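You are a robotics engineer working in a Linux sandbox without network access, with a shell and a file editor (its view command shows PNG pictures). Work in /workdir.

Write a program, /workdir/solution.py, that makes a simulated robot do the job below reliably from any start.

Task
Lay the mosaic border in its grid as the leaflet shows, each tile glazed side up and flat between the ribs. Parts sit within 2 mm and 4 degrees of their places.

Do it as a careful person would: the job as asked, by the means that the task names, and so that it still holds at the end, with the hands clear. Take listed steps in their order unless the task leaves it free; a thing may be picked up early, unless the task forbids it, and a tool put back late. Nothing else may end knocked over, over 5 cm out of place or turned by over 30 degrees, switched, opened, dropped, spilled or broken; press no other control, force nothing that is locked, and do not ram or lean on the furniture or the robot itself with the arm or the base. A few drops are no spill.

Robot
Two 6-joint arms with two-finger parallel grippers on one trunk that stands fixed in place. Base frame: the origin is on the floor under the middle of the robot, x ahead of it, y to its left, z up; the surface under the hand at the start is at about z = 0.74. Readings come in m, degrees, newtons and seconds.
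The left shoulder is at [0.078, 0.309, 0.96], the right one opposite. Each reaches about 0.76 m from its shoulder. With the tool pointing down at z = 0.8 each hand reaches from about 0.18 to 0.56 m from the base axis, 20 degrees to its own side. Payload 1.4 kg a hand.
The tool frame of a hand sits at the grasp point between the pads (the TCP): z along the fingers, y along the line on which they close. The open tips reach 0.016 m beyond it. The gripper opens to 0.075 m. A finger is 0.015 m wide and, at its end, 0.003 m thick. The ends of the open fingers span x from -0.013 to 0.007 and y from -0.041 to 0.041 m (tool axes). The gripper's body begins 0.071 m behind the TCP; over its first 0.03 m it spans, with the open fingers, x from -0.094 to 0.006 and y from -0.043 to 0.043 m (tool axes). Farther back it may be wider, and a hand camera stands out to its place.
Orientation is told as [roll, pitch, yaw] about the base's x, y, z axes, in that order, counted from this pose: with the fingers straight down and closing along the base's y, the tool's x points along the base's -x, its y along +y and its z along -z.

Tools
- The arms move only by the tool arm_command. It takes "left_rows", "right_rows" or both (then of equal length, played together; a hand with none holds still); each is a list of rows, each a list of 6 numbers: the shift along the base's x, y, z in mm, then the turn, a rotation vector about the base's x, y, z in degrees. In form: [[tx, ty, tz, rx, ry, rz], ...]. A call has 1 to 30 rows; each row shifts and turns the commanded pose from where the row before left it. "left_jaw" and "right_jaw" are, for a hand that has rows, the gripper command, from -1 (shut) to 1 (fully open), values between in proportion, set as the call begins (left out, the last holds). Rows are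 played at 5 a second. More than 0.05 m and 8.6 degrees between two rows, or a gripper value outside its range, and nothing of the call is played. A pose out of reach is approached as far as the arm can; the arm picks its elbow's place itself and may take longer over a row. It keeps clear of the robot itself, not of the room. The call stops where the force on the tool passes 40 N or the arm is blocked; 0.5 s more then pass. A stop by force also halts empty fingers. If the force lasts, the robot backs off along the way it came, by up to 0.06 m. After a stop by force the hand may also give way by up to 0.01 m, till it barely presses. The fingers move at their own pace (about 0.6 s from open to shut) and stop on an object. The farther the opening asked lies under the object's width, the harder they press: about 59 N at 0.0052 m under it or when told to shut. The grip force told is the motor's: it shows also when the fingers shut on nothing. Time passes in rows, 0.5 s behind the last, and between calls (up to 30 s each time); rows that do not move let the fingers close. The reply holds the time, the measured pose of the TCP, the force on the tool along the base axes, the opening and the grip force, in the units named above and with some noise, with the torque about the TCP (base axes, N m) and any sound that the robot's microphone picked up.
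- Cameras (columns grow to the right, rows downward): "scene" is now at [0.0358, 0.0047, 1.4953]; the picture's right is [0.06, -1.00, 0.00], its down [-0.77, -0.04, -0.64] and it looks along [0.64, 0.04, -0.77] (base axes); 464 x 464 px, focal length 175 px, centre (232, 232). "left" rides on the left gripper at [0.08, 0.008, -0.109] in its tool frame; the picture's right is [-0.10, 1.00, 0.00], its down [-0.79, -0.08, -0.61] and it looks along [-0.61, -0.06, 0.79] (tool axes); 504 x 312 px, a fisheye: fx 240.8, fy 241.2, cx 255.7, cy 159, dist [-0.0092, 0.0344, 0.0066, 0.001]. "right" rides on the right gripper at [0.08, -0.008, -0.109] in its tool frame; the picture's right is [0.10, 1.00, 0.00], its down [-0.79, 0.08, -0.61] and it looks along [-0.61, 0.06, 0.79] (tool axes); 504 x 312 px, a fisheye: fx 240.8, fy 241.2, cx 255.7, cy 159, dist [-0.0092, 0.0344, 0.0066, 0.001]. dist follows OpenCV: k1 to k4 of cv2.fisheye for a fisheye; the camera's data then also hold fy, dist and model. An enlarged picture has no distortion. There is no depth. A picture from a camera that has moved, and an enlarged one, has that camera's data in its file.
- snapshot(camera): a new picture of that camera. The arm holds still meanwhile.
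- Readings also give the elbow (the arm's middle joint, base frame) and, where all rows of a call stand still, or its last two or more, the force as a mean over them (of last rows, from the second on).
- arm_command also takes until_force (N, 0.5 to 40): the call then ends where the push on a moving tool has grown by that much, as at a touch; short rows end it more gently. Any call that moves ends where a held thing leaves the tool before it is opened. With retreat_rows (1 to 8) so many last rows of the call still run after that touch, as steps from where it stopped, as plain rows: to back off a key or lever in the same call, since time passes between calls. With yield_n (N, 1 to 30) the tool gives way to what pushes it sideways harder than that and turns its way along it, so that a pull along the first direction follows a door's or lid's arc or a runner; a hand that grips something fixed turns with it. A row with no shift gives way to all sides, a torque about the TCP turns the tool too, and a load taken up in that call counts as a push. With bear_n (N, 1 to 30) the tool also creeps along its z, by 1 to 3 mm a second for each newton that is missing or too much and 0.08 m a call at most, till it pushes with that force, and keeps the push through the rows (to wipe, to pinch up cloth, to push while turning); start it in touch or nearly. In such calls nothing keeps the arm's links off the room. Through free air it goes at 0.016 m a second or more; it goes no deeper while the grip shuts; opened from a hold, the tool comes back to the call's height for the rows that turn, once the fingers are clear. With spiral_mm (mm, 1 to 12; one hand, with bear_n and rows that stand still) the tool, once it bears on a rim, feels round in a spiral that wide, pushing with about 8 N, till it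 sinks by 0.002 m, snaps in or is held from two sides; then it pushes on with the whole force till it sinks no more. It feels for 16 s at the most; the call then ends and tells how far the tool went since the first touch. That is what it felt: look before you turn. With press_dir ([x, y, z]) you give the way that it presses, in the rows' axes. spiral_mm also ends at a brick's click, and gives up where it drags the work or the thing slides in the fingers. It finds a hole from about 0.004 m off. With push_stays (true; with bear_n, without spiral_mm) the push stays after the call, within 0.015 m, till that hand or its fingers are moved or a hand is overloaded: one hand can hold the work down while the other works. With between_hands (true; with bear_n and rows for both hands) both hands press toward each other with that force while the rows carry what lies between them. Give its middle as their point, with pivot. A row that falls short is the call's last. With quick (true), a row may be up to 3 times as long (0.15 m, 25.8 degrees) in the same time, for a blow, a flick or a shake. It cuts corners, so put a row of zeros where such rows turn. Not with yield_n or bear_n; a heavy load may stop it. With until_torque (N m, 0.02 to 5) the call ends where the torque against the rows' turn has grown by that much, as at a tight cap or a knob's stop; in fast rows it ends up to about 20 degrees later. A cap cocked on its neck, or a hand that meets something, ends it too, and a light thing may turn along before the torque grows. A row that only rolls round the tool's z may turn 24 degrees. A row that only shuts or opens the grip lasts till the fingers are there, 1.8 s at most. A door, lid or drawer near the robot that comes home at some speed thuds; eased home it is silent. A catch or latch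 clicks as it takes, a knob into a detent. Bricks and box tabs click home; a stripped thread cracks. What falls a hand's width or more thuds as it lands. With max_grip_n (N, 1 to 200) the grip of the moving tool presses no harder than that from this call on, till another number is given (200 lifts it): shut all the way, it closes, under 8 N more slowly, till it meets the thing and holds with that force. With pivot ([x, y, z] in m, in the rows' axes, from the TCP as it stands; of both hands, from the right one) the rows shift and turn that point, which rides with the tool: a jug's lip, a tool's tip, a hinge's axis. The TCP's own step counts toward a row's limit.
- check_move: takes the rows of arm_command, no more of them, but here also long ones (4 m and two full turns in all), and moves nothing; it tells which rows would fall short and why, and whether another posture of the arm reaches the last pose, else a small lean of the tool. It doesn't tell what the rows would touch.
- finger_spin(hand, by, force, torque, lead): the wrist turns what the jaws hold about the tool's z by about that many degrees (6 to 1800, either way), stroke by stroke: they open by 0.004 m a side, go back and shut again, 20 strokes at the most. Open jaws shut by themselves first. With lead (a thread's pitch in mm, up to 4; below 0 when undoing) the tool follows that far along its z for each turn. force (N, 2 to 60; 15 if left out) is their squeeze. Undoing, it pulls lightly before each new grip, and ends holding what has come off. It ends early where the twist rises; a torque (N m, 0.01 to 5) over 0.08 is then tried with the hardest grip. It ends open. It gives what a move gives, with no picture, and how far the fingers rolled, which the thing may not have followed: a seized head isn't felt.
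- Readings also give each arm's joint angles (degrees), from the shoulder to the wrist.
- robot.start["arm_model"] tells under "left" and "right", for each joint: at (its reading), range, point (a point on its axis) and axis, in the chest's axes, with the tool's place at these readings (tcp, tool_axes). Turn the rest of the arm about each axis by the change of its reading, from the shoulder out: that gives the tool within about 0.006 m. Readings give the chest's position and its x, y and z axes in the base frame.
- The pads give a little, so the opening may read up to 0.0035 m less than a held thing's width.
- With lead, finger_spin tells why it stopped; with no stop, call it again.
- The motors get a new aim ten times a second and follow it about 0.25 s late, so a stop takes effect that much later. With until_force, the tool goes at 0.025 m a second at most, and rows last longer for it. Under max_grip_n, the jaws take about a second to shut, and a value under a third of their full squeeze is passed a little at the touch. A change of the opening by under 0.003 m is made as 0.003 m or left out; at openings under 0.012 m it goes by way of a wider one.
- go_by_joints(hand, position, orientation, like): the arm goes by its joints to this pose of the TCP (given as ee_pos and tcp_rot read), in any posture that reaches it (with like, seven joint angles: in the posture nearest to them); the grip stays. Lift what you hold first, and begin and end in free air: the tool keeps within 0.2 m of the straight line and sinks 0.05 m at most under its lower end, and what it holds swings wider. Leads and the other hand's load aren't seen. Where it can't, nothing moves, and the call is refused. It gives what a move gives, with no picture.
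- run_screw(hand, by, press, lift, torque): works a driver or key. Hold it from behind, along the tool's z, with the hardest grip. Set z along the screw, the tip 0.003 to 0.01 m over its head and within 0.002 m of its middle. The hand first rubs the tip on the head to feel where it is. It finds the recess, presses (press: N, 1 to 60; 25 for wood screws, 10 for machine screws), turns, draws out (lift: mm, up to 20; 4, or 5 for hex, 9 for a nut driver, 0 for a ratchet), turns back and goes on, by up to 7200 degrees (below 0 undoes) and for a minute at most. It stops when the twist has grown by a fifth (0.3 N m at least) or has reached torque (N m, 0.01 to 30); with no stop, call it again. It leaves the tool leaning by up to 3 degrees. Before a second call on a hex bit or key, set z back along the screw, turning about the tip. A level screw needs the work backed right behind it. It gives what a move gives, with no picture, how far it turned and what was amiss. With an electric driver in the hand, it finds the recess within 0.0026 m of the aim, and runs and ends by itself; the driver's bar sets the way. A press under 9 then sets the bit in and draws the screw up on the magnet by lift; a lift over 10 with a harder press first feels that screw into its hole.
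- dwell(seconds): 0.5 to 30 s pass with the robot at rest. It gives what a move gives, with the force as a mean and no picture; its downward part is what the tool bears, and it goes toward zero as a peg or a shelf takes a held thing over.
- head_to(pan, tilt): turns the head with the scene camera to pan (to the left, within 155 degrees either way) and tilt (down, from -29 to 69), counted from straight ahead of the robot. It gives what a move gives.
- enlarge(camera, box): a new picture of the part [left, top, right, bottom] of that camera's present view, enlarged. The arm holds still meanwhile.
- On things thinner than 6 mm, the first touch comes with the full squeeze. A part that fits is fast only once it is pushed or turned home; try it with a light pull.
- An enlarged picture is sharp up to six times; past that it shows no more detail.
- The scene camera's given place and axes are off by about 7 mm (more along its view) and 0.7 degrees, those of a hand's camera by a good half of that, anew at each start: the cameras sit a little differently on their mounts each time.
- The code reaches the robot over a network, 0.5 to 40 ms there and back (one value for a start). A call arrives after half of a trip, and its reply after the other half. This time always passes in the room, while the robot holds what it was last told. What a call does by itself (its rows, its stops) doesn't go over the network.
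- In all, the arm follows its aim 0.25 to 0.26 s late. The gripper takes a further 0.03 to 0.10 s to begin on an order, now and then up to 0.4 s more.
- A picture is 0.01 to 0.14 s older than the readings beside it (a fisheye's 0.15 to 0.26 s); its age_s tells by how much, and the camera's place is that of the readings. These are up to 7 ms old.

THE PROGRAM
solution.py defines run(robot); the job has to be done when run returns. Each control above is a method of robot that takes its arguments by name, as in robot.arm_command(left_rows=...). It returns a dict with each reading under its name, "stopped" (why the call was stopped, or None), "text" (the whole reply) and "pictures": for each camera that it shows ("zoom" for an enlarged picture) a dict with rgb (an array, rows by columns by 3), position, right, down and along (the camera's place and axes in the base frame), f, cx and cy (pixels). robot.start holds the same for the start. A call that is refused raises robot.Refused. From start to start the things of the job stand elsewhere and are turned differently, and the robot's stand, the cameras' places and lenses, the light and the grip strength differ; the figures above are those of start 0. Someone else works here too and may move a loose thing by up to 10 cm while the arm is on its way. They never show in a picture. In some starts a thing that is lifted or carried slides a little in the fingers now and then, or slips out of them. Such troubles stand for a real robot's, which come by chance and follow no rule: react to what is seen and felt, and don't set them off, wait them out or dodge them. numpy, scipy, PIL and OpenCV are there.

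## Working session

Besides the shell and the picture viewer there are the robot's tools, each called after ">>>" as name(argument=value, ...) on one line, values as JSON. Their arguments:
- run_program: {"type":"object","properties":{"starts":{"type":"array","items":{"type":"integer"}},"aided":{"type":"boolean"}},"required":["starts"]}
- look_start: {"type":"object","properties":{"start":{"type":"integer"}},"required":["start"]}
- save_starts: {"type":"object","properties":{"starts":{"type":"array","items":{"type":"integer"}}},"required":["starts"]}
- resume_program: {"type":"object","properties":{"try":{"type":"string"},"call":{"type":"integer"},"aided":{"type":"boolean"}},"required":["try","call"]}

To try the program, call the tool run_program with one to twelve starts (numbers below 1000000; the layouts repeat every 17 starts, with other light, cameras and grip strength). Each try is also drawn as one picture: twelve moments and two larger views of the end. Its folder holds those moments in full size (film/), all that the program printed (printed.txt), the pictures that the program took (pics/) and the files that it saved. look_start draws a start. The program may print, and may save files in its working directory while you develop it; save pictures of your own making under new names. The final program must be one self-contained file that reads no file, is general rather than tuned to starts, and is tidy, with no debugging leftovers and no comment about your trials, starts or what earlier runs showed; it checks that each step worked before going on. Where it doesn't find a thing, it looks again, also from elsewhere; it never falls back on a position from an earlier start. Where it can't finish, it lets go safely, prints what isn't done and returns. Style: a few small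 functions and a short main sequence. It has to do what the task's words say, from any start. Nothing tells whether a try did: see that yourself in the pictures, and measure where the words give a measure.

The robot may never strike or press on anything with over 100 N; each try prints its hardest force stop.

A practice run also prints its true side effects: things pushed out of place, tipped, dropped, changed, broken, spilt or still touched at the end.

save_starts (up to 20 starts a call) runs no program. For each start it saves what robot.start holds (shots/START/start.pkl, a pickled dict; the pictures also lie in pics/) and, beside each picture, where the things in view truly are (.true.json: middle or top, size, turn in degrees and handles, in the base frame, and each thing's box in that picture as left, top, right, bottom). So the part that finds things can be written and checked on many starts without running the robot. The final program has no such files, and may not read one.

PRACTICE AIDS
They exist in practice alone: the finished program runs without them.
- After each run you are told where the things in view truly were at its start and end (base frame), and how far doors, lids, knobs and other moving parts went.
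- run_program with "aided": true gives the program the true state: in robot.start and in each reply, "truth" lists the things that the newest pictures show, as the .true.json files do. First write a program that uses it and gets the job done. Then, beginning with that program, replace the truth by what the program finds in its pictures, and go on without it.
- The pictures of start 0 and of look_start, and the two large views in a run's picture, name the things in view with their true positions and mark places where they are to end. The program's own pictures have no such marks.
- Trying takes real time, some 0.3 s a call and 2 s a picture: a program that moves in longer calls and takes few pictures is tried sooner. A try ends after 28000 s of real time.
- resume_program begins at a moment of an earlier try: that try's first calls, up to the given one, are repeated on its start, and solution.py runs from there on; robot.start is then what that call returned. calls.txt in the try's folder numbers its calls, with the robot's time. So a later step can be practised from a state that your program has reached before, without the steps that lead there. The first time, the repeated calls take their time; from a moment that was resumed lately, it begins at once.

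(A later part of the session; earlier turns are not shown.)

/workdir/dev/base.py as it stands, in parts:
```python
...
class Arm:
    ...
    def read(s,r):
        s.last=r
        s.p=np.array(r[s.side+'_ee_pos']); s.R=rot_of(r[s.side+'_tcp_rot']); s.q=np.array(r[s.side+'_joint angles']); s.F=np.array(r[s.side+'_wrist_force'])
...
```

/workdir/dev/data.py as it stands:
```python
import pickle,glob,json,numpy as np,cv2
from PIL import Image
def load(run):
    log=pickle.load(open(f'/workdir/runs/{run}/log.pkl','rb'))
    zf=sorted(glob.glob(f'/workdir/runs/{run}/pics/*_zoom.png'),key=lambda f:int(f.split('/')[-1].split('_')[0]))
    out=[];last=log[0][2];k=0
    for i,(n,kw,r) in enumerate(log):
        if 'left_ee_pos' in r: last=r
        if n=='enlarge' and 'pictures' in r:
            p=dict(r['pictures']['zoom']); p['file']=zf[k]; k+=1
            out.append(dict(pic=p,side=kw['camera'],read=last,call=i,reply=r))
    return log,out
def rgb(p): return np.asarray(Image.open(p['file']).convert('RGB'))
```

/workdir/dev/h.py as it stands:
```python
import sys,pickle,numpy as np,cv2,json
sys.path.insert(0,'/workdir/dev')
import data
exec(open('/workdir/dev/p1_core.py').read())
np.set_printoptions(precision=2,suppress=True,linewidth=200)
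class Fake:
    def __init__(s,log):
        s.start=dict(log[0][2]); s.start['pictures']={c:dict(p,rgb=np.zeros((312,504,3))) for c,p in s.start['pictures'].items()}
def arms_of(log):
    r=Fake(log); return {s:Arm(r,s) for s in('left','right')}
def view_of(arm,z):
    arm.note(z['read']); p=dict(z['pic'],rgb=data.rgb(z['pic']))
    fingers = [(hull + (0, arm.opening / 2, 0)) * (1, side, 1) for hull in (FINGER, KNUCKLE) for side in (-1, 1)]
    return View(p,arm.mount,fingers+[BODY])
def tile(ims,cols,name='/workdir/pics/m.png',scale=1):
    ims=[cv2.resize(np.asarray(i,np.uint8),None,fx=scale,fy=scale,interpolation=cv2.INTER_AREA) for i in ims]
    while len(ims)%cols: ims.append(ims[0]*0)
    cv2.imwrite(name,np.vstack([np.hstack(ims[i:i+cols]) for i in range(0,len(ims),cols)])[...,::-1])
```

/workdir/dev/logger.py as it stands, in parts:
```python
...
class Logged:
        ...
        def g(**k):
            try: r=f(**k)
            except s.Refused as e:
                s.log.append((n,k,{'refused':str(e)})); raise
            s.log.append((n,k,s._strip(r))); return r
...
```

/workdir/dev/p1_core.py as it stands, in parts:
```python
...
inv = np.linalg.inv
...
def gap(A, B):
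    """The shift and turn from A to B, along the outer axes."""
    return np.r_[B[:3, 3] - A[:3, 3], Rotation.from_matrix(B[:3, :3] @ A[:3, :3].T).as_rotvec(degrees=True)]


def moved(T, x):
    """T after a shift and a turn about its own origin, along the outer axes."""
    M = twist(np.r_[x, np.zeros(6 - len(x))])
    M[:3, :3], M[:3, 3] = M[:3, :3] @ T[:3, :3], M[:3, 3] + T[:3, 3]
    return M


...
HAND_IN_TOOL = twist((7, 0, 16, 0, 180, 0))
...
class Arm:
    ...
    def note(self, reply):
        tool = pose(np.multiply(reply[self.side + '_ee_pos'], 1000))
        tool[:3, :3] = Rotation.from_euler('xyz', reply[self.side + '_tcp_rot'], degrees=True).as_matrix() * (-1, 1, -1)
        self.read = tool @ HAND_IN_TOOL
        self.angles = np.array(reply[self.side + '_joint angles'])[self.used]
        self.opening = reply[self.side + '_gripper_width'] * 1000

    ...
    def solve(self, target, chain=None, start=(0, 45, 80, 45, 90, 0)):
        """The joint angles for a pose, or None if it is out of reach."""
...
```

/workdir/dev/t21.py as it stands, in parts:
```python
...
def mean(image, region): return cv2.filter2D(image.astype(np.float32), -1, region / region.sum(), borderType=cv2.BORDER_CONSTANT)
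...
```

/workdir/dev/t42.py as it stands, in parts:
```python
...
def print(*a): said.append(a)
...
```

```bash
cd /workdir/dev; cat > t51.py <<'E'
from h import *
# commanded joint angles versus measured, per call
log=pickle.load(open(f'/workdir/runs/{sys.argv[1]}/log.pkl','rb'))
A=arms_of(log)
tool=inv(HAND_IN_TOOL)
for i,(n,k,r) in enumerate(log):
    if n!='arm_command' or 'refused' in r: continue
    s=list(k)[0].split('_')[0];a=A[s];rows=np.array(k[s+'_rows'])
    c=a.command@tool;qs=[]
    show=int(sys.argv[2])<=i<=int(sys.argv[3])
    for row in rows:
        c=moved(c,row)
        if show: qs.append(a.solve(c@HAND_IN_TOOL,a.chain,a.angles))
    a.command=c@HAND_IN_TOOL;a.note(r)
    if r['stopped']: a.command=a.read
    if show and qs[-1] is not None:
        qr=a.solve(a.read,a.chain,a.angles)
        print(i,s[0],len(rows),'cmd',qs[-1],'lag',qr-qs[-1],'last',qs[-1]-qs[max(0,len(qs)-6)], 'pos',gap(a.command,a.read)[:3])
E
python3 t51.py 025_start202 96 120;python3 t51.py 025_start202 144 166; python3 t51.py 025_start202 62 78
```

```text
96 l 10 cmd [34.2  65.14 42.43 61.89 94.68 33.71] lag [ 0.13  0.07 -0.37  0.13 -0.17 -0.09] last [  6.82  18.74 -34.63  16.08   0.4    7.57] pos [-0.13 -1.85  1.06]
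97 l 12 cmd [34.2  65.44 43.67 60.36 94.68 33.71] lag [ 0.05 -0.61  0.79 -0.26 -0.22 -0.05] last [ 0.27  0.65  1.8  -2.18  0.26  0.27] pos [-1.39 -0.43  1.88]
99 l 12 cmd [34.34 68.4  40.56 60.44 94.82 33.72] lag [ 0.04 -0.92  1.78 -0.69 -0.22  0.09] last [ 0.27  0.68  1.73 -2.14  0.26  0.27] pos [-2.89  0.65  0.18]
101 l 14 cmd [34.35 69.11 38.71 61.22 94.84 33.65] lag [ 0.11 -0.86  1.73 -0.76 -0.01 -0.11] last [ 0.27  0.61  1.87 -2.21  0.26  0.27] pos [-2.45  0.5  -0.15]
103 l 13 cmd [34.35 69.31 38.16 61.58 94.76 33.78] lag [ 0.16 -0.39  0.95 -0.1   0.1  -0.05] last [ 0.27  0.58  1.92 -2.23  0.26  0.27] pos [-3.07  0.8  -0.89]
105 l 13 cmd [34.31 69.39 37.84 61.64 94.65 33.79] lag [-0.14 -0.93  1.29 -0.21 -0.19 -0.15] last [ 0.27  0.56  1.96 -2.25  0.26  0.27] pos [-1.5   1.97  2.42]
107 l 13 cmd [34.46 69.75 37.63 61.62 94.74 33.84] lag [-0.08 -1.12  2.89 -1.32 -0.17 -0.04] last [ 0.27  0.58  1.93 -2.24  0.26  0.27] pos [-3.61  2.73 -2.99]
109 l 14 cmd [34.45 69.76 36.92 62.12 94.78 33.8 ] lag [-0.01 -1.37  2.58 -1.09 -0.09 -0.01] last [ 0.27  0.51  2.06 -2.3   0.26  0.27] pos [-2.71  1.62  0.6 ]
111 l 13 cmd [34.44 70.15 36.46 62.4  94.76 33.78] lag [ 0.13 -0.81  1.53 -0.4   0.   -0.01] last [ 0.27  0.52  2.05 -2.29  0.26  0.27] pos [-3.14  0.69  0.32]
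113 l 13 cmd [34.36 70.27 36.27 62.44 94.7  33.74] lag [ 0.01 -1.53  2.87 -1.54 -0.05 -0.03] last [ 0.27  0.51  2.06 -2.3   0.26  0.27] pos [-1.73  0.93  0.76]
115 l 13 cmd [34.4  70.53 35.93 62.84 94.7  33.76] lag [-0.01 -1.33  2.03 -0.58 -0.01 -0.06] last [ 0.27  0.51  2.07 -2.3   0.26  0.27] pos [-2.32  1.67  2.68]
117 l 13 cmd [34.44 70.76 35.78 62.67 94.71 33.76] lag [ 0.08 -0.79  1.14  0.    0.05  0.18] last [ 0.27  0.51  2.05 -2.29  0.26  0.27] pos [-2.74  1.06  1.8 ]
119 l 13 cmd [34.37 70.8  35.67 62.57 94.63 33.66] lag [-0.01 -1.33  3.32 -1.6  -0.1  -0.09] last [ 0.27  0.51  2.06 -2.3   0.26  0.27] pos [-3.78  2.41 -3.01]
144 l 8 cmd [34.07 65.1  42.52 61.71 94.48 33.84] lag [ 0.19 -1.74  3.64 -2.36 -0.01  0.37] last [ -1.67  23.12 -42.47  19.36  -0.13  -1.84] pos [-2.75 -0.61 -1.01]
145 l 12 cmd [34.07 65.4  43.75 60.18 94.48 33.84] lag [ 0.   -0.93  1.59 -0.73  0.01  0.13] last [ 0.27  0.65  1.79 -2.18  0.26  0.27] pos [-1.48  0.91  1.01]
147 l 13 cmd [34.2  68.23 38.44 62.39 94.36 33.7 ] lag [ 0.06 -0.73  1.5  -0.56 -0.06 -0.03] last [ 0.27  0.49  2.1  -2.32  0.26  0.27] pos [-2.44  0.78 -0.24]
149 l 12 cmd [34.15 69.39 37.9  61.59 94.49 33.84] lag [ 0.05 -1.98  4.26 -2.1  -0.12  0.03] last [ 0.27  0.57  1.95 -2.25  0.26  0.27] pos [-4.61  2.1  -1.54]
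151 l 13 cmd [34.25 70.17 36.07 62.68 94.62 33.91] lag [-0.09 -1.9   3.47 -1.78 -0.24 -0.02] last [ 0.27  0.47  2.14 -2.34  0.26  0.27] pos [-2.06  1.53  1.37]
153 l 13 cmd [34.3  70.47 35.91 62.77 94.68 33.87] lag [-0.21 -1.31  2.37 -1.24 -0.27 -0.12] last [ 0.27  0.5   2.08 -2.31  0.26  0.27] pos [-0.65  1.81  1.07]
155 l 13 cmd [34.39 70.55 35.95 62.76 94.71 33.93] lag [-0.07 -2.14  4.46 -1.87 -0.31 -0.06] last [ 0.27  0.51  2.06 -2.3   0.26  0.27] pos [-5.28  3.23 -0.88]
157 l 13 cmd [34.34 70.71 35.37 62.82 94.71 33.88] lag [-0.06 -1.11  2.34 -0.99 -0.06 -0.12] last [ 0.27  0.46  2.16 -2.35  0.26  0.27] pos [-2.38  2.15 -0.68]
159 l 13 cmd [34.33 70.65 35.32 62.84 94.59 33.92] lag [-0.03 -1.76  4.13 -1.99 -0.2  -0.03] last [ 0.27  0.46  2.15 -2.35  0.26  0.27] pos [-4.49  2.65 -2.85]
161 l 13 cmd [34.31 70.63 34.99 63.06 94.63 33.89] lag [-0.01 -0.97  1.61 -0.75 -0.26  0.03] last [ 0.27  0.41  2.25 -2.39  0.26  0.27] pos [-1.36  0.    1.48]
163 l 13 cmd [34.26 70.87 35.07 63.1  94.68 33.82] lag [-0.17 -0.55  1.34 -0.49 -0.27 -0.03] last [ 0.27  0.45  2.17 -2.35  0.26  0.27] pos [-1.54  1.92 -1.03]
165 l 13 cmd [34.34 70.84 34.93 63.1  94.69 33.84] lag [-0.03 -1.85  4.1  -1.8  -0.12  0.06] last [ 0.27  0.44  2.2  -2.37  0.26  0.27] pos [-4.61  2.95 -1.91]
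62 l 6 cmd [23.46 33.72 99.24 35.44 93.67 21.23] lag [-0.16 -0.13  0.99 -0.64 -0.08  0.07] last [-0.   -4.65 -2.61  7.26 -0.   -0.  ] pos [-2.77  2.01 -2.98]
63 l 6 cmd [30.44 57.52 57.15 54.66 94.17 30.36] lag [-0.06 -1.83  3.11 -1.92 -0.12 -0.26] last [  4.93  18.88 -33.72  15.5    0.3    6.54] pos [-2.38  1.75  1.59]
64 l 10 cmd [30.44 58.04 58.03 53.27 94.17 30.36] lag [-0.01 -0.41  0.35  0.21 -0.36 -0.22] last [ 0.4   1.05  1.48 -2.13  0.4   0.4 ] pos [-1.94  0.13  1.95]
66 l 10 cmd [30.72 59.37 58.35 51.31 94.69 30.59] lag [-0.24 -0.66  1.07 -0.32 -0.48 -0.16] last [ 0.4   1.14  1.32 -2.06  0.4   0.4 ] pos [-1.78  1.86  0.93]
68 l 11 cmd [30.9  59.56 57.75 51.82 94.74 30.61] lag [ 0.06 -0.68  1.08 -0.44  0.01 -0.01] last [ 0.4   1.12  1.34 -2.06  0.4   0.4 ] pos [-1.84  0.51  1.  ]
70 l 11 cmd [30.75 59.54 57.85 51.79 94.48 30.53] lag [ 0.01 -0.74  0.85 -0.08 -0.33 -0.1 ] last [ 0.4   1.13  1.34 -2.06  0.4   0.4 ] pos [-2.31  0.11  2.51]
72 l 11 cmd [30.72 59.61 57.95 51.64 94.56 30.53] lag [ 0.05 -0.38  0.25  0.28 -0.37 -0.08] last [ 0.4   1.13  1.33 -2.06  0.4   0.4 ] pos [-2.12 -0.59  2.09]
74 l 11 cmd [30.68 59.4  58.37 51.32 94.63 30.53] lag [-0.08 -0.35  0.48 -0.14 -0.29 -0.18] last [ 0.4   1.14  1.32 -2.05  0.4   0.4 ] pos [-0.93  0.39  0.88]
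76 l 11 cmd [30.71 59.25 58.5  51.35 94.59 30.54] lag [ 0.03 -0.7   0.88 -0.17 -0.21  0.05] last [ 0.4   1.14  1.33 -2.06  0.4   0.4 ] pos [-2.1   0.13  2.06]
78 l 4 cmd [30.71 59.25 58.5  51.35 94.59 30.54] lag [-0.01 -0.45  0.38 -0.06 -0.25 -0.01] last [0. 0. 0. 0. 0. 0.] pos [-0.67 -0.4   2.16]
```

```bash
cd /workdir/dev; python3 - <<'E'
from h import *
log=pickle.load(open('/workdir/runs/025_start202/log.pkl','rb'))
for i in (168,169,613,614,615,616,617):
    n,k,r=log[i];print(i,n,{a:(np.round(b,1).tolist() if isinstance(b,list) else b) for a,b in k.items()});print(r['text'][:900]);print()
E
python3 t51.py 025_start202 168 170;python3 t51.py 025_start202 608 618; sed -n '/^450 /,/^470 /p' ../runs/025_start202/debug.txt | cut -c1-200; grep -l "blocked" ../runs/*/debug.txt
```

```text
168 arm_command {'left_rows': [[0.0, 0.0, 10.8, 0.0, 0.0, 0.0], [0.0, 0.0, 10.8, 0.0, 0.0, 0.0], [0.0, 0.0, 10.8, 0.0, 0.0, 0.0], [0.0, 0.0, 0.0, 0.0, 0.0, 0.0]]}
clock: 279.2
left_ee_pos: [0.491, -0.008, 0.8253]
left_tcp_rot: [-2.6, -11.9, 0.3]
left_wrist_force: [-3.1, 2.2, 0.0]
left_ft_torque: [-0.01, -0.01, 0.0]
left_gripper_width: 0.0263
left_grip_force: 0.1
left_joint angles: [34.3, 68.8, 0.0, 31.7, 68.2, 94.6, 33.9]
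left_elbow: [0.28, 0.1499, 1.0552]
right_ee_pos: [0.2678, -0.4057, 0.9166]
right_tcp_rot: [-0.3, -2.4, 0.4]
right_wrist_force: [0.0, 1.1, -0.3]
right_ft_torque: [-0.01, 0.01, -0.01]
right_gripper_width: 0.0751
right_grip_force: 0.1
right_joint angles: [-23.1, 0.0, 0.0, 118.8, 58.9, 89.3, -23.5]
right_elbow: [0.078, -0.308, 1.2241]
left joints allow a turn about the tool's z of: [20.0, -80.0]
chest position: [0.0, -0.0002, 0.96]
chest axes: [[1.0, 0.0, 0.0], [0.0, 1.0, 0.0], [0.0, 0.0, 1.0]]

169 arm_command {'left_rows': [[-8.9, 1.3, 2.7, -0.4, -5.9, 0.5], [-8.9, 1.3, 2.7, -0.4, -5.9, 0.5], [-8.9, 1.3, 2.7, -0.4, -5.9, 0.5], [-8.9, 1.3, 2.7, -0.4, -5.9, 0.5], [-8.9, 1.3, 2.7, -0.4, -5.9, 0.5], [0.0, -0.0, -11.5, 0.0, 0.0, -0.0], [0.0, 0.0, 0.0, 0.0, 0.0, 0.0], [0.0, 0.0, 0.0, 0.0, 0.0, 0.0]]}
clock: 281.8
left_ee_pos: [0.4426, 0.0003, 0.8245]
left_tcp_rot: [-4.2, -39.7, 3.3]
left_wrist_force: [0.8, -0.6, 0.8]
left_mean force: [1.14, -1.66, -0.95]
left_ft_torque: [0.03, 0.03, -0.02]
left_gripper_width: 0.0263
left_grip_force: 0.0
left_joint angles: [43.2, 35.1, 0.0, 100.6, 11.7, 114.3, 37.8]
left_elbow: [0.1851, 0.182, 1.1759]
right_ee_pos: [0.2677, -0.4058, 0.9166]
right_tcp_rot: [-0.3, -2.3, 0.4]
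right_wrist_force: [-0.4, -0.4, 0.3]
right_mean force: [0.15, -0.35, -0.12]
right_ft_torque: [0.01, 0.01, -0.01]
right_gripper_width: 0.0751
right_grip_force: 0.0
right_joint angles: [-23.1, 0.0, 0.0, 118.8, 58.9, 89.4, -23.5]
right_elbow: [0.078, -0.308, 1.2241]
left joints allow a turn about the tool's z of: [160.0, -80.0]
chest position: [0.0, -0.0002, 0.96]
chest axes: [[1.0, 0.0, 0.0], [0.0, 1.0, 0.0], [0.0, 0.0, 1.0]]
stops so far: 1
stopped in row 8 (left hand): the arm was b

613 arm_command {'left_rows': [[0.1, -0.5, 5.2, 0.0, -0.0, -0.0], [0.1, -0.5, 5.2, 0.0, -0.0, -0.0], [0.7, 3.2, -2.0, 0.1, 0.5, -0.1], [0.7, 3.2, -2.0, 0.1, 0.5, -0.1], [0.0, 0.0, 0.0, 0.0, 0.0, 0.0], [-0.7, -3.2, 2.0, -0.1, -0.5, 0.1], [-0.7, -3.2, 2.0, -0.1, -0.5, 0.1], [0.0, -0.0, -5.0, 0.0, -0.0, -0.0], [0.0, -0.0, -5.0, 0.0, -0.0, -0.0], [0.0, 0.0, 0.0, 0.0, 0.0, 0.0], [0.0, 0.0, 0.0, 0.0, 0.0, 0.0]]}
clock: 1010.6
left_ee_pos: [0.4855, -0.0497, 0.7979]
left_tcp_rot: [-3.3, -16.4, 1.0]
left_wrist_force: [2.1, -0.6, -1.2]
left_mean force: [0.83, -0.87, -0.72]
left_ft_torque: [-0.03, 0.03, -0.02]
left_gripper_width: 0.047
left_grip_force: 55.7
left_joint angles: [39.0, 71.1, 0.0, 33.6, 60.4, 97.9, 38.5]
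left_elbow: [0.27, 0.1299, 1.045]
right_ee_pos: [0.2679, -0.4079, 0.9143]
right_tcp_rot: [-0.4, -2.4, 0.4]
right_wrist_force: [0.0, -0.9, 0.7]
right_mean force: [-0.12, 0.23, 0.12]
right_ft_torque: [0.03, 0.0, 0.01]
right_gripper_width: 0.0588
right_grip_force: 0.1
right_joint angles: [-23.5, 0.2, 0.0, 119.2, 58.3, 89.4, -23.8]
right_elbow: [0.0789, -0.3081, 1.224]
left joints allow a turn about the tool's z of: [20.0, -80.0]
chest position: [0.0, -0.0002, 0.96]
chest axes: [[1.0, 0.0, 0.0], [0.0, 1.0, 0.0], [0.0, 0.0, 1.0]]
stops so far: 1

614 enlarge {'camera': 'left', 'box': [128.3, 4.2, 380.4, 256.3]}
1.55 times; it has an f, cx and cy of its own

615 arm_command {'left_rows': [[0.0, 0.0, 0.0, 0.0, 0.0, 0.0], [0.0, 0.0, 0.0, 0.0, 0.0, 0.0], [0.0, 0.0, 0.0, 0.0, 0.0, 0.0]]}
clock: 1012.3
left_ee_pos: [0.4855, -0.0497, 0.7979]
left_tcp_rot: [-3.3, -16.4, 1.0]
left_wrist_force: [2.2, -1.6, -0.7]
left_mean force: [1.76, -1.22, -0.7]
left_ft_torque: [0.03, 0.02, 0.01]
left_gripper_width: 0.047
left_grip_force: 55.7
left_joint angles: [39.0, 71.1, 0.0, 33.6, 60.4, 97.9, 38.5]
left_elbow: [0.2699, 0.1299, 1.0461]
right_ee_pos: [0.2679, -0.4079, 0.9143]
right_tcp_rot: [-0.4, -2.4, 0.4]
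right_wrist_force: [0.5, -0.3, -0.2]
right_mean force: [0.01, 0.09, 0.01]
right_ft_torque: [-0.01, 0.01, -0.02]
right_gripper_width: 0.0588
right_grip_force: 0.0
right_joint angles: [-23.5, 0.2, 0.0, 119.2, 58.3, 89.4, -23.8]
right_elbow: [0.0789, -0.3081, 1.224]
left joints allow a turn about the tool's z of: [20.0, -80.0]
chest position: [0.0, -0.0002, 0.96]
chest axes: [[1.0, 0.0, 0.0], [0.0, 1.0, 0.0], [0.0, 0.0, 1.0]]
stops so far: 1

616 arm_command {'left_rows': [[0.0, 0.0, 7.3, 0.0, 0.0, 0.0], [0.0, 0.0, 7.3, 0.0, 0.0, 0.0], [0.0, 0.0, 0.0, 0.0, 0.0, 0.0]]}
clock: 1013.4
left_ee_pos: [0.4879, -0.0512, 0.8151]
left_tcp_rot: [-3.7, -16.9, 1.1]
left_wrist_force: [-1.5, 1.3, 1.0]
left_ft_torque: [-0.04, 0.0, -0.01]
left_gripper_width: 0.047
left_grip_force: 55.4
left_joint angles: [38.9, 71.5, 0.0, 28.9, 64.1, 97.9, 38.5]
left_elbow: [0.2699, 0.1299, 1.0439]
right_ee_pos: [0.2679, -0.4078, 0.9143]
right_tcp_rot: [-0.4, -2.4, 0.4]
right_wrist_force: [-0.5, 0.4, -0.2]
right_ft_torque: [-0.01, 0.04, 0.01]
right_gripper_width: 0.0588
right_grip_force: 0.1
right_joint angles: [-23.5, 0.2, 0.0, 119.2, 58.3, 89.4, -23.8]
right_elbow: [0.0789, -0.3081, 1.224]
left joints allow a turn about the tool's z of: [10.0, -80.0]
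chest position: [0.0, -0.0002, 0.96]
chest axes: [[1.0, 0.0, 0.0], [0.0, 1.0, 0.0], [0.0, 0.0, 1.0]]
stops so far: 1

617 arm_command {'left_rows': [[-22.5, 17.3, -0.1, 0.1, 0.1, -0.1], [-22.5, 17.3, -0.1, 0.1, 0.1, -0.1], [-22.5, 17.3, -0.1, 0.1, 0.1, -0.1], [-22.5, 17.3, -0.1, 0.1, 0.1, -0.1], [-22.5, 17.3, -0.1, 0.1, 0.1, -0.1], [-22.5, 17.3, -0.1, 0.1, 0.1, -0.1], [-22.5, 17.3, -0.1, 0.1, 0.1, -0.1], [0.0, -0.0, -21.1, 0.0, 0.0, -0.0], [0.0, -0.0, -21.1, 0.0, 0.0, -0.0], [0.0, 0.0, 0.0, 0.0, 0.0, 0.0], [0.0, 0.0, 0.0, 0.0, 0.0, 0.0]]}
clock: 1016.6
left_ee_pos: [0.3269, 0.0697, 0.7732]
left_tcp_rot: [-2.7, -15.6, 0.9]
left_wrist_force: [0.3, -0.2, -0.7]
left_mean force: [0.81, -0.94, -1.05]
left_ft_torque: [-0.02, -0.04, 0.0]
left_gripper_width: 0.047
left_grip_force: 55.4
left_joint angles: [40.1, 28.6, 0.0, 119.0, 18.7, 98.1, 39.7]
left_elbow: [0.1722, 0.2059, 1.192]
right_ee_pos: [0.2679, -0.4079, 0.9142]
right_tcp_rot: [-0.4, -2.4, 0.4]
right_wrist_force: [-0.2, 0.2, 0.3]
right_mean force: [-0.23, -0.17, -0.06]
right_ft_torque: [0.0, 0.01, 0.02]
right_gripper_width: 0.0588
right_grip_force: 0.0
right_joint angles: [-23.5, 0.2, 0.0, 119.2, 58.3, 89.4, -23.8]
right_elbow: [0.0789, -0.3081, 1.224]
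left joints allow a turn about the tool's z of: [160.0, -80.0]
chest position: [0.0, -0.0002, 0.96]
chest axes: [[1.0, 0.0, 0.0], [0.0, 1.0, 0.0], [0.0, 0.0, 1.0]]
stops so far: 2
stopped in row 11 (left hand): the arm was 

168 l 4 cmd [34.34 71.76 25.73 71.38 94.69 33.84] lag [-0.03 -2.94  6.03 -3.28 -0.16  0.09] last [-0.    1.01 -6.94  5.92 -0.    0.  ] pos [-2.26  1.23 -0.75]
169 l 8 cmd [ 43.1   35.1  100.56   9.91 114.48  37.55] lag [ 0.12 -0.04  0.16  1.66 -0.2   0.28] last [  3.94  -7.78  19.65 -20.93   8.67   0.74] pos [0. 0. 0.]
170 l 3 cmd [ 43.22  35.05 100.72  11.57 114.29  37.83] lag [ 0.01 -0.02 -0.01 -0.2   0.08  0.05] last [0. 0. 0. 0. 0. 0.] pos [ 0.76 -0.54  0.62]
609 l 11 cmd [38.89 73.36 28.3  63.63 97.9  39.06] lag [-0.06 -3.26  7.41 -3.74 -0.23 -0.48] last [ 0.4  -0.88  3.65 -3.16  0.4   0.4 ] pos [-5.23  4.44 -4.19]
611 l 11 cmd [38.97 74.58 26.01 64.44 98.01 39.02] lag [-0.17 -5.03 10.91 -5.71 -0.31 -0.47] last [ 0.4  -1.27  4.42 -3.56  0.4   0.4 ] pos [-5.66  5.81 -3.91]
613 l 11 cmd [39.05 75.57 23.94 65.54 98.07 39.04] lag [-0.12 -4.44  9.68 -5.11 -0.25 -0.57] last [ 0.4  -1.99  5.9  -4.31  0.4   0.4 ] pos [-4.25  4.45 -3.55]
615 l 3 cmd [39.05 75.57 23.93 65.55 98.07 39.04] lag [-0.12 -4.44  9.69 -5.12 -0.25 -0.57] last [0. 0. 0. 0. 0. 0.] pos [-4.25  4.45 -3.55]
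617 l 11 cmd [ 39.82  29.27 118.05  18.6   97.98  39.47] lag [ 0.21 -0.69  1.05  0.04  0.05  0.16] last [  0.16   0.86  10.76 -11.47  -0.     0.11] pos [0. 0. 0.]
618 l 3 cmd [ 40.02  28.58 119.11  18.63  98.03  39.63] lag [-0. -0. -0.  0.  0. -0.] last [0. 0. 0. 0. 0. 0.] pos [0. 0. 0.]
../runs/022_start4/debug.txt
../runs/025_start202/debug.txt
```

```bash
cd /workdir/dev; awk '$1>=96 && $1<=120' ../runs/025_start202/debug.txt | grep -E "grid|steer" | cut -c1-200; echo; awk '$1>=420 && $1<=530' ../runs/025_start202/debug.txt | cut -c1-200; grep -h "   grid" ../runs/025_start20[0345]/debug.txt | awk '$1>40' | sed 's/\[/ /;s/\]/ /' | awk '{d=sqrt($3*$3+$4*$4+$5*$5); printf "%d\n", d}' | sort -n | uniq -c
```

```text
98    grid [-3.03  4.26  0.12  0.14  0.08  0.24] 0.83
98    steer 10 [ 4.26 -3.78 -1.95  0.08 -0.13 -0.13]
100    grid [-4.26  4.92 -0.13  0.18  0.17  0.17] 0.81
100    steer 0 [ 2.73 -1.69  1.79 -0.17 -0.31 -0.08]
102    grid [-5.02  5.8  -0.87  0.14  0.26  0.21] 0.78
102    steer 0 [ 0.26 -0.91  1.11 -0.11  0.09  0.2 ]
104    grid [-5.81  5.98 -1.01  0.14  0.21  0.19] 0.81
104    steer 0 [ 1.48 -0.94  1.15 -0.32 -0.16  0.08]
106    grid [-5.65  6.08 -0.19  0.19  0.17  0.21] 0.79
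106    steer 0 [-1.06 -1.51 -3.53  0.22  0.08 -0.17]
108    grid [-5.58  5.3  -1.13  0.23  0.26  0.11] 0.81
108    steer 0 [ 1.78 -0.55  4.78 -0.12 -0.3  -0.03]
110    grid [-5.36  5.72 -0.49  0.12  0.15  0.15] 0.77
110    steer 0 [-0.43  0.36 -2.14  0.17  0.31 -0.02]
112    grid [-6.18  6.44 -0.87  0.12  0.16  0.23] 0.78
112    steer 0 [ 0.98  0.34 -0.29 -0.11  0.    0.05]
114    grid [-5.42  5.87 -0.12  0.11  0.12  0.18] 0.77
114    steer 0 [-1.74  0.45 -1.04  0.29  0.44 -0.03]
116    grid [-6.23  6.42 -0.19  0.08  0.17  0.24] 0.81
116    steer 0 [ 0.68 -1.07 -2.43 -0.06 -0.12 -0.07]
118    grid [-7.12  6.78 -0.61  0.14  0.13  0.12] 0.81
118    steer 0 [ 1.54 -0.18  0.21 -0.25 -0.17 -0.06]
120    grid [-6.45  5.89 -1.41  0.22  0.26  0.1 ] 0.78
120    steer 0 [ 1.02 -0.46  5.66 -0.09 -0.31  0.18]

423    grid [ 3.98 -0.52  0.37 -0.09  0.17 -0.49] 0.69
424 LAID 1 (0, 0) 0.95 0.58 ('truth', [0.486, 0.019, 0.764], 90.0, 0)
424 PLAN 2 ('square', 'green') direct left [518.56 208.79 748.44   0.1  -10.     1.12]
429    tile [-2.   -1.47 -1.16  0.    0.14 -0.32] 0.68 tips 23.3 green
429    steer 20 [-0.61 -3.2  -0.32  0.25  0.69  0.1 ]
431    tile [-0.31 -0.31 -0.94 -0.02  0.13 -0.29] 0.62 tips 2.1 green
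431    steer 0 [ 1.44 -0.24  0.91  0.1  -0.23 -0.22]
432    touch 2.4037677390638237
433    touch 4.307845298554412
434    width 47.0 height -14.0
435    tile [ 0.53 -0.16  0.    0.   -0.   -0.22] 0.54 tips -0.0 green
439    held [ 0.2  -0.24  0.04  0.78  0.36  0.35] 0.65 0.25
439    grid [ 0.17  3.86  0.12  0.16  0.1  -0.17] 0.81
439    steer 10 [ 2.85 -6.26  2.01  0.19  0.04  0.62]
441    held [ 0.22  0.46 -0.03 -0.12  0.51 -0.23] 0.65 0.48
441    grid [-2.55  5.46 -1.21  0.18  0.2  -0.21] 0.81
441    steer 10 [ 4.37 -3.86  5.42 -0.7  -0.64 -0.03]
443    held [ 0.03  0.35  0.36  0.04  0.09 -0.25] 0.56 0.37
443    grid [-3.04  6.49 -1.4   0.21  0.2  -0.23] 0.77
443    steer 10 [ 0.35 -0.43 -1.57  0.21  0.29  0.16]
445    held [-0.07 -0.17  0.33  0.04  0.81 -0.01] 0.7 0.23
445    grid [-3.72  7.43 -1.72  0.23  0.19 -0.14] 0.77
445    steer 0 [ 1.28  0.38  1.72 -0.1  -0.2  -0.04]
447    held [-0.1  -0.13  0.33  0.12  0.82  0.07] 0.7 0.22
447    grid [-4.34  7.28 -1.54  0.19  0.25 -0.23] 0.77
447    steer 0 [-0.7   0.91 -0.68  0.21  0.15 -0.07]
449    held [ 0.35  0.06 -0.16 -0.13  0.42 -0.23] 0.67 0.17
449    grid [-4.31  7.15 -1.85  0.27  0.23 -0.16] 0.76
449    steer 0 [-0.1  -1.29  0.92 -0.24 -0.05 -0.15]
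451    held [ 0.51 -0.06 -0.34  0.14  0.27  0.09] 0.65 0.17
451    grid [-3.9   7.3  -2.03  0.27  0.24 -0.2 ] 0.76
451    steer 0 [ 1.12  0.54  0.11 -0.01 -0.17  0.32]
453    held [-0.1  -0.15  0.35  0.2   0.82  0.11] 0.69 0.23
453    grid [-3.78  6.73 -1.62  0.28  0.23 -0.17] 0.76
453    steer 0 [-0.67 -0.46  0.22  0.04  0.06 -0.18]
458    grid [ 0.88 -4.55 -6.81 -0.07 -0.08  0.12] 0.07
458 Cell 3: the grid is not where it was
461    found grid [478.29 -96.76 759.78   0.01   0.3   -0.  ] 0.77
465    glimpse ('square', 'yellow') [513.8   29.74  -0.36] 0.96 0.0
467    glimpse ('square', 'green') [515.63 -47.71  -0.36] 0.57 1.0
469 INSPECT ('square', 'green') [504.66 -46.57 765.89   0.63   2.71   0.7 ] [0.77] 0.87 True ('truth', [0.487, -0.019, 0.764], -89.0, 0)
469 PLAN 2 ('square', 'green') table left [504.66 -43.09 766.93 -17.65 -13.66 -87.81] 1.0
473    tile [ 1.56  2.43  1.57  0.03  0.   -0.9 ] 0.61 tips 22.8 green
473    steer 20 [ 4.62  1.7   1.49  0.4  -0.08 -0.46]
475    tile [ 0.39 -0.27  0.54  0.03 -0.03  0.09] 0.6 tips 5.1 green
475    steer 0 [ 1.19 -1.03  0.3   0.03 -0.32  0.02]
476    width 46.6 height 6.5
479    touch 1.3910291160930228
480    touch 3.5876495645469504
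480    table -12.2
481 PLAN 2 ('square', 'green') direct left [348.21  62.53 740.    -0.03 -10.    -0.31]
486    tile [-0.34 -3.54 -0.08  0.01  0.05 -0.79] 0.48 tips 21.2 green
486    steer 20 [ 7.62 -3.12  1.84  0.15  0.16 -0.25]
488    tile [-0.01  0.01 -0.21 -0.05  0.11 -0.14] 0.62 tips 23.9 green
488    steer 20 [-0.76  0.01 -0.91  0.17 -0.03 -0.2 ]
490    tile [ 0.03  0.2  -0.11 -0.06  0.06  0.04] 0.61 tips 2.6 green
490    steer 0 [-0.51  0.61  0.4   0.23 -0.25 -0.08]
491    touch 1.786322169625123
492    touch 3.9887637007242347
493    width 47.0 height -21.4
494    tile [-0.28 -0.42  0.   -0.   -0.   -0.35] 0.61 tips -0.0 green
498    held [ 0.58 -0.2   0.02 -0.03 -0.12 -0.44] 0.58 0.61
498    grid [-2.16  4.51 -1.1   0.2   0.19  0.17] 0.84
498    steer 10 [ 7.12 -9.33  5.36 -0.15 -0.33  0.29]
500    held [ 0.59 -0.07  0.22  0.41  0.29 -0.32] 0.66 0.59
500    grid [-6.19  7.22 -1.63  0.18  0.18  0.11] 0.78
500    steer 10 [ 3.25 -1.81  2.36 -0.28 -0.29  0.28]
502    held [-0.21 -0.21  0.06  0.3   0.52 -0.4 ] 0.61 0.22
502    grid [-5.46  7.22 -1.51  0.26  0.24  0.2 ] 0.75
502    steer 0 [-1.34 -1.15  0.12  0.29  0.07 -0.13]
504    held [ 0.26 -0.3  -0.1   0.41  0.33 -0.14] 0.65 0.27
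504    grid [-6.13  8.08 -1.63  0.26  0.18  0.2 ] 0.77
504    steer 0 [ 1.21  1.07 -1.17 -0.13  0.13  0.07]
506    held [-0.19 -0.12  0.12  0.55  0.5  -0.34] 0.67 0.21
506    grid [-6.55  7.49 -1.8   0.17  0.19  0.12] 0.77
506    steer 0 [ 0.71 -0.94 -1.32 -0.13 -0.08 -0.18]
508    held [-0.12 -0.2   0.02  0.52  0.08 -0.03] 0.59 0.19
508    grid [-5.71  7.31 -1.01  0.17  0.21  0.09] 0.75
508    steer 0 [ 0.16  0.5  -0.36  0.06  0.11 -0.1 ]
513    grid [-2.87 -3.89 -5.38 -0.6   0.66  1.05] 0.11
513 Cell 3: the grid is not where it was
516    found grid [478.2  -96.91 760.38   0.04   0.3    0.05] 0.79
520    glimpse ('square', 'yellow') [513.34  29.66  -0.36] 0.95 0.0
522    glimpse ('narrow', 'brown') [526.83 144.23  -0.36] 0.73 0.0
524    glimpse ('square', 'green') [515.62 -49.71  -0.36] 0.56 1.0
526 INSPECT ('square', 'green') [505.18 -46.81 764.65   0.05   2.    -0.08] [0.84] 0.9 True ('truth', [0.487, -0.019, 0.764], 0.0, 0)
526 PLAN 2 ('square', 'green') table right [505.24 -50.42 766.65  17.22 -14.13  88.56] 2.0
     11 0
    105 1
    110 2
     69 3
     26 4
     36 5
     12 6
      6 7
      1 8
```

```bash
cd /workdir/dev; cat > t52.py <<'E'
from h import *
import glob,re,os
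for d in sorted(glob.glob('/workdir/runs/025_start*')):
    log=pickle.load(open(d+'/log.pkl','rb'))
    L=open(d+'/debug.txt').read().split('\n');rows=[]
    for i,l in enumerate(L):
        m=re.match(r'(\d+)\s+grid \[(.*)\] (\S+)',l)
        if m and int(m[1])>40 and float(m[3])>.4:
            c=int(m[1]);g=np.array(m[2].split(),float)
            n,k,r=log[c];s=k['camera'];n,k,r=[x for x in log[c-3:c] if x[0]=='arm_command'][-1]
            p=np.array(r[s+'_ee_pos'][:2])-(0.078,0.309 if s=='left' else -0.309);u=p/np.linalg.norm(p)
            rows.append((s=='left',r[s+'_joint angles'][3],g[:2]@u,g[:2]@(-u[1],u[0]),g[2],'held' in L[i-1],-r[s+'_tcp_rot'][1]))
    rows=np.array(rows,float);print(d)
    for left in (1,0):
      for held in (1,0):
        out=[]
        for lo,hi in((25,40),(40,46),(46,54),(54,65),(65,80),(80,130)):
            k=(rows[:,0]==left)&(rows[:,1]>=lo)&(rows[:,1]<hi)&(rows[:,5]==held)
            out.append('%2d:(%4.1f %4.1f %4.1f)'%(k.sum(),*rows[k,2:5].mean(0)) if k.any() else ' '*19)
        print('L' if left else 'R','lay' if held else 'see',*out)
E
python3 t52.py
```

```text
/workdir/runs/025_start200
L lay                                         16:(-2.7  2.7 -2.9) 14:(-2.1  2.7 -2.5)  4:(-1.0  2.5 -0.4)  4:(-0.6  2.2  1.1)
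L see                                                                                                      9:(-0.3  1.7  0.9)
R lay  6:(-6.7 -1.7 -2.7)  1:(-5.0 -1.9 -1.8) 11:(-3.9 -1.9 -1.0)  4:(-1.7 -1.4  0.5)  7:(-0.8 -1.6  0.5)  7:( 0.0 -1.2  1.7)
R see                                                                                                      7:( 1.2 -0.7  1.5)
/workdir/runs/025_start201
L lay                     10:(-0.2  4.2 -1.4)  1:(-0.1  3.9 -1.2) 13:( 0.6  2.3  0.5) 10:( 0.6  1.4  1.0) 26:( 0.1  1.7  0.5)
L see                                                                                  1:(-0.1  2.0 -1.6)  6:( 0.1  1.3  0.6)
R lay                     10:(-1.8 -2.0 -1.4) 10:(-0.6 -2.1  0.3)                                         12:(-0.1 -1.8  1.1)
R see                                                                                  1:(-1.3 -0.4 -2.1)  4:(-0.2 -0.8  0.1)
/workdir/runs/025_start202
L lay 44:(-8.9  1.5 -1.1) 37:(-5.4  2.1 -0.5) 11:(-3.9  2.2 -0.2)  7:(-1.3  1.6  0.8)                      6:(-0.7  2.2  0.7)
L see                                                                                                      6:( 2.4  0.9  1.5)
R lay                                                              8:(-1.2 -1.7 -1.2) 28:(-0.1 -1.1  0.6) 25:( 0.1 -0.6  1.0)
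R see                                                                                                      8:(-0.1 -0.5  0.8)
/workdir/runs/025_start203
L lay                      3:(-1.7  1.7 -1.3)  9:(-1.8  1.7 -1.6) 19:(-1.1  1.5 -0.7)                     11:(-0.2  1.2  0.8)
L see                                                                                                      7:(-0.3  0.3  1.0)
R lay                      6:(-6.6 -0.2 -1.1) 13:(-5.2  0.8 -0.5)  8:(-3.4  0.5  0.2) 11:(-2.7  0.6  1.1)  7:(-1.8  0.8  2.5)
R see                                                                                                      8:(-0.5  0.8  1.9)
/workdir/runs/025_start204
L lay                                         23:(-1.1  2.0 -1.0)  6:(-0.2  1.7  0.4)                      6:(-0.4  1.9  1.1)
L see                                                                                  1:(-1.4  1.1 -2.5)  5:( 0.0  0.7  1.0)
R lay  1:(-2.4 -0.5 -2.3) 10:(-2.4 -1.0 -2.0)  5:(-1.0 -1.2 -0.3)  9:(-1.1 -1.2 -0.1) 10:(-0.9 -1.0  0.5) 12:(-0.4 -1.0  0.5)
R see                                                                                  1:(-1.9  0.5 -3.0)  8:( 0.1 -0.1  1.1)
/workdir/runs/025_start205
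L lay                      9:(-3.9  0.6 -3.8)  8:(-2.3  1.8 -1.0) 10:(-1.3  1.9  0.1)                      3:(-0.5  1.7  1.1)
L see                                                                                  1:(-3.2 -2.5 -3.3)  5:( 0.3  0.3  1.3)
R lay  9:(-3.9 -2.6 -1.4)  3:(-3.2 -2.9 -1.9)  1:(-1.8 -2.6 -0.1)  4:(-1.1 -2.1  0.4) 20:(-0.5 -1.8  0.6)  5:( 0.3 -0.8  1.2)
R see                                                                                  1:(-0.6 -3.2 -3.4)  7:( 0.4 -0.4  0.3)
```

```bash
cd /workdir/dev; cat ov.py; python3 ov.py 025_start202 2 0.9 423 458 513 82
```

```text
from h import *
run=sys.argv[1];log,zs=data.load(run);fits=pickle.load(open(f'/workdir/runs/{run}/fits.pkl','rb'))
byc={z['call']:z for z in zs}
if len(sys.argv)==2:
    for z in zs: print(z['call'],z['side'],[(f['name'],round(f['share'],2)) for f in fits if f['call']==z['call']])
    sys.exit()
ims=[];sc=float(sys.argv[3])
for c in map(int,sys.argv[4:]):
    c=max(k for k in byc if k<=c)
    im=cv2.resize((255*(data.rgb(byc[c]['pic'])/255)**0.7).astype(np.uint8),None,fx=sc,fy=sc,interpolation=cv2.INTER_CUBIC)
    for f in fits:
        if f['call']==c:
            for p in f['spot']:
                x,y=((p+0.5)*sc-0.5).round().astype(int)
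                if 0<=x<im.shape[1]-1 and 0<=y<im.shape[0]-1: im[y:y+1+(sc>1.4),x:x+1+(sc>1.4)]=(0,255,255) if f['size'] is not None else (255,0,255)
    cv2.putText(im,str(c)+' '+' '.join('%.2f'%f['share'] for f in fits if f['call']==c)[:40],(5,15),0,0.5,(255,255,0));ims.append(im)
tile(ims,int(sys.argv[2]))
```

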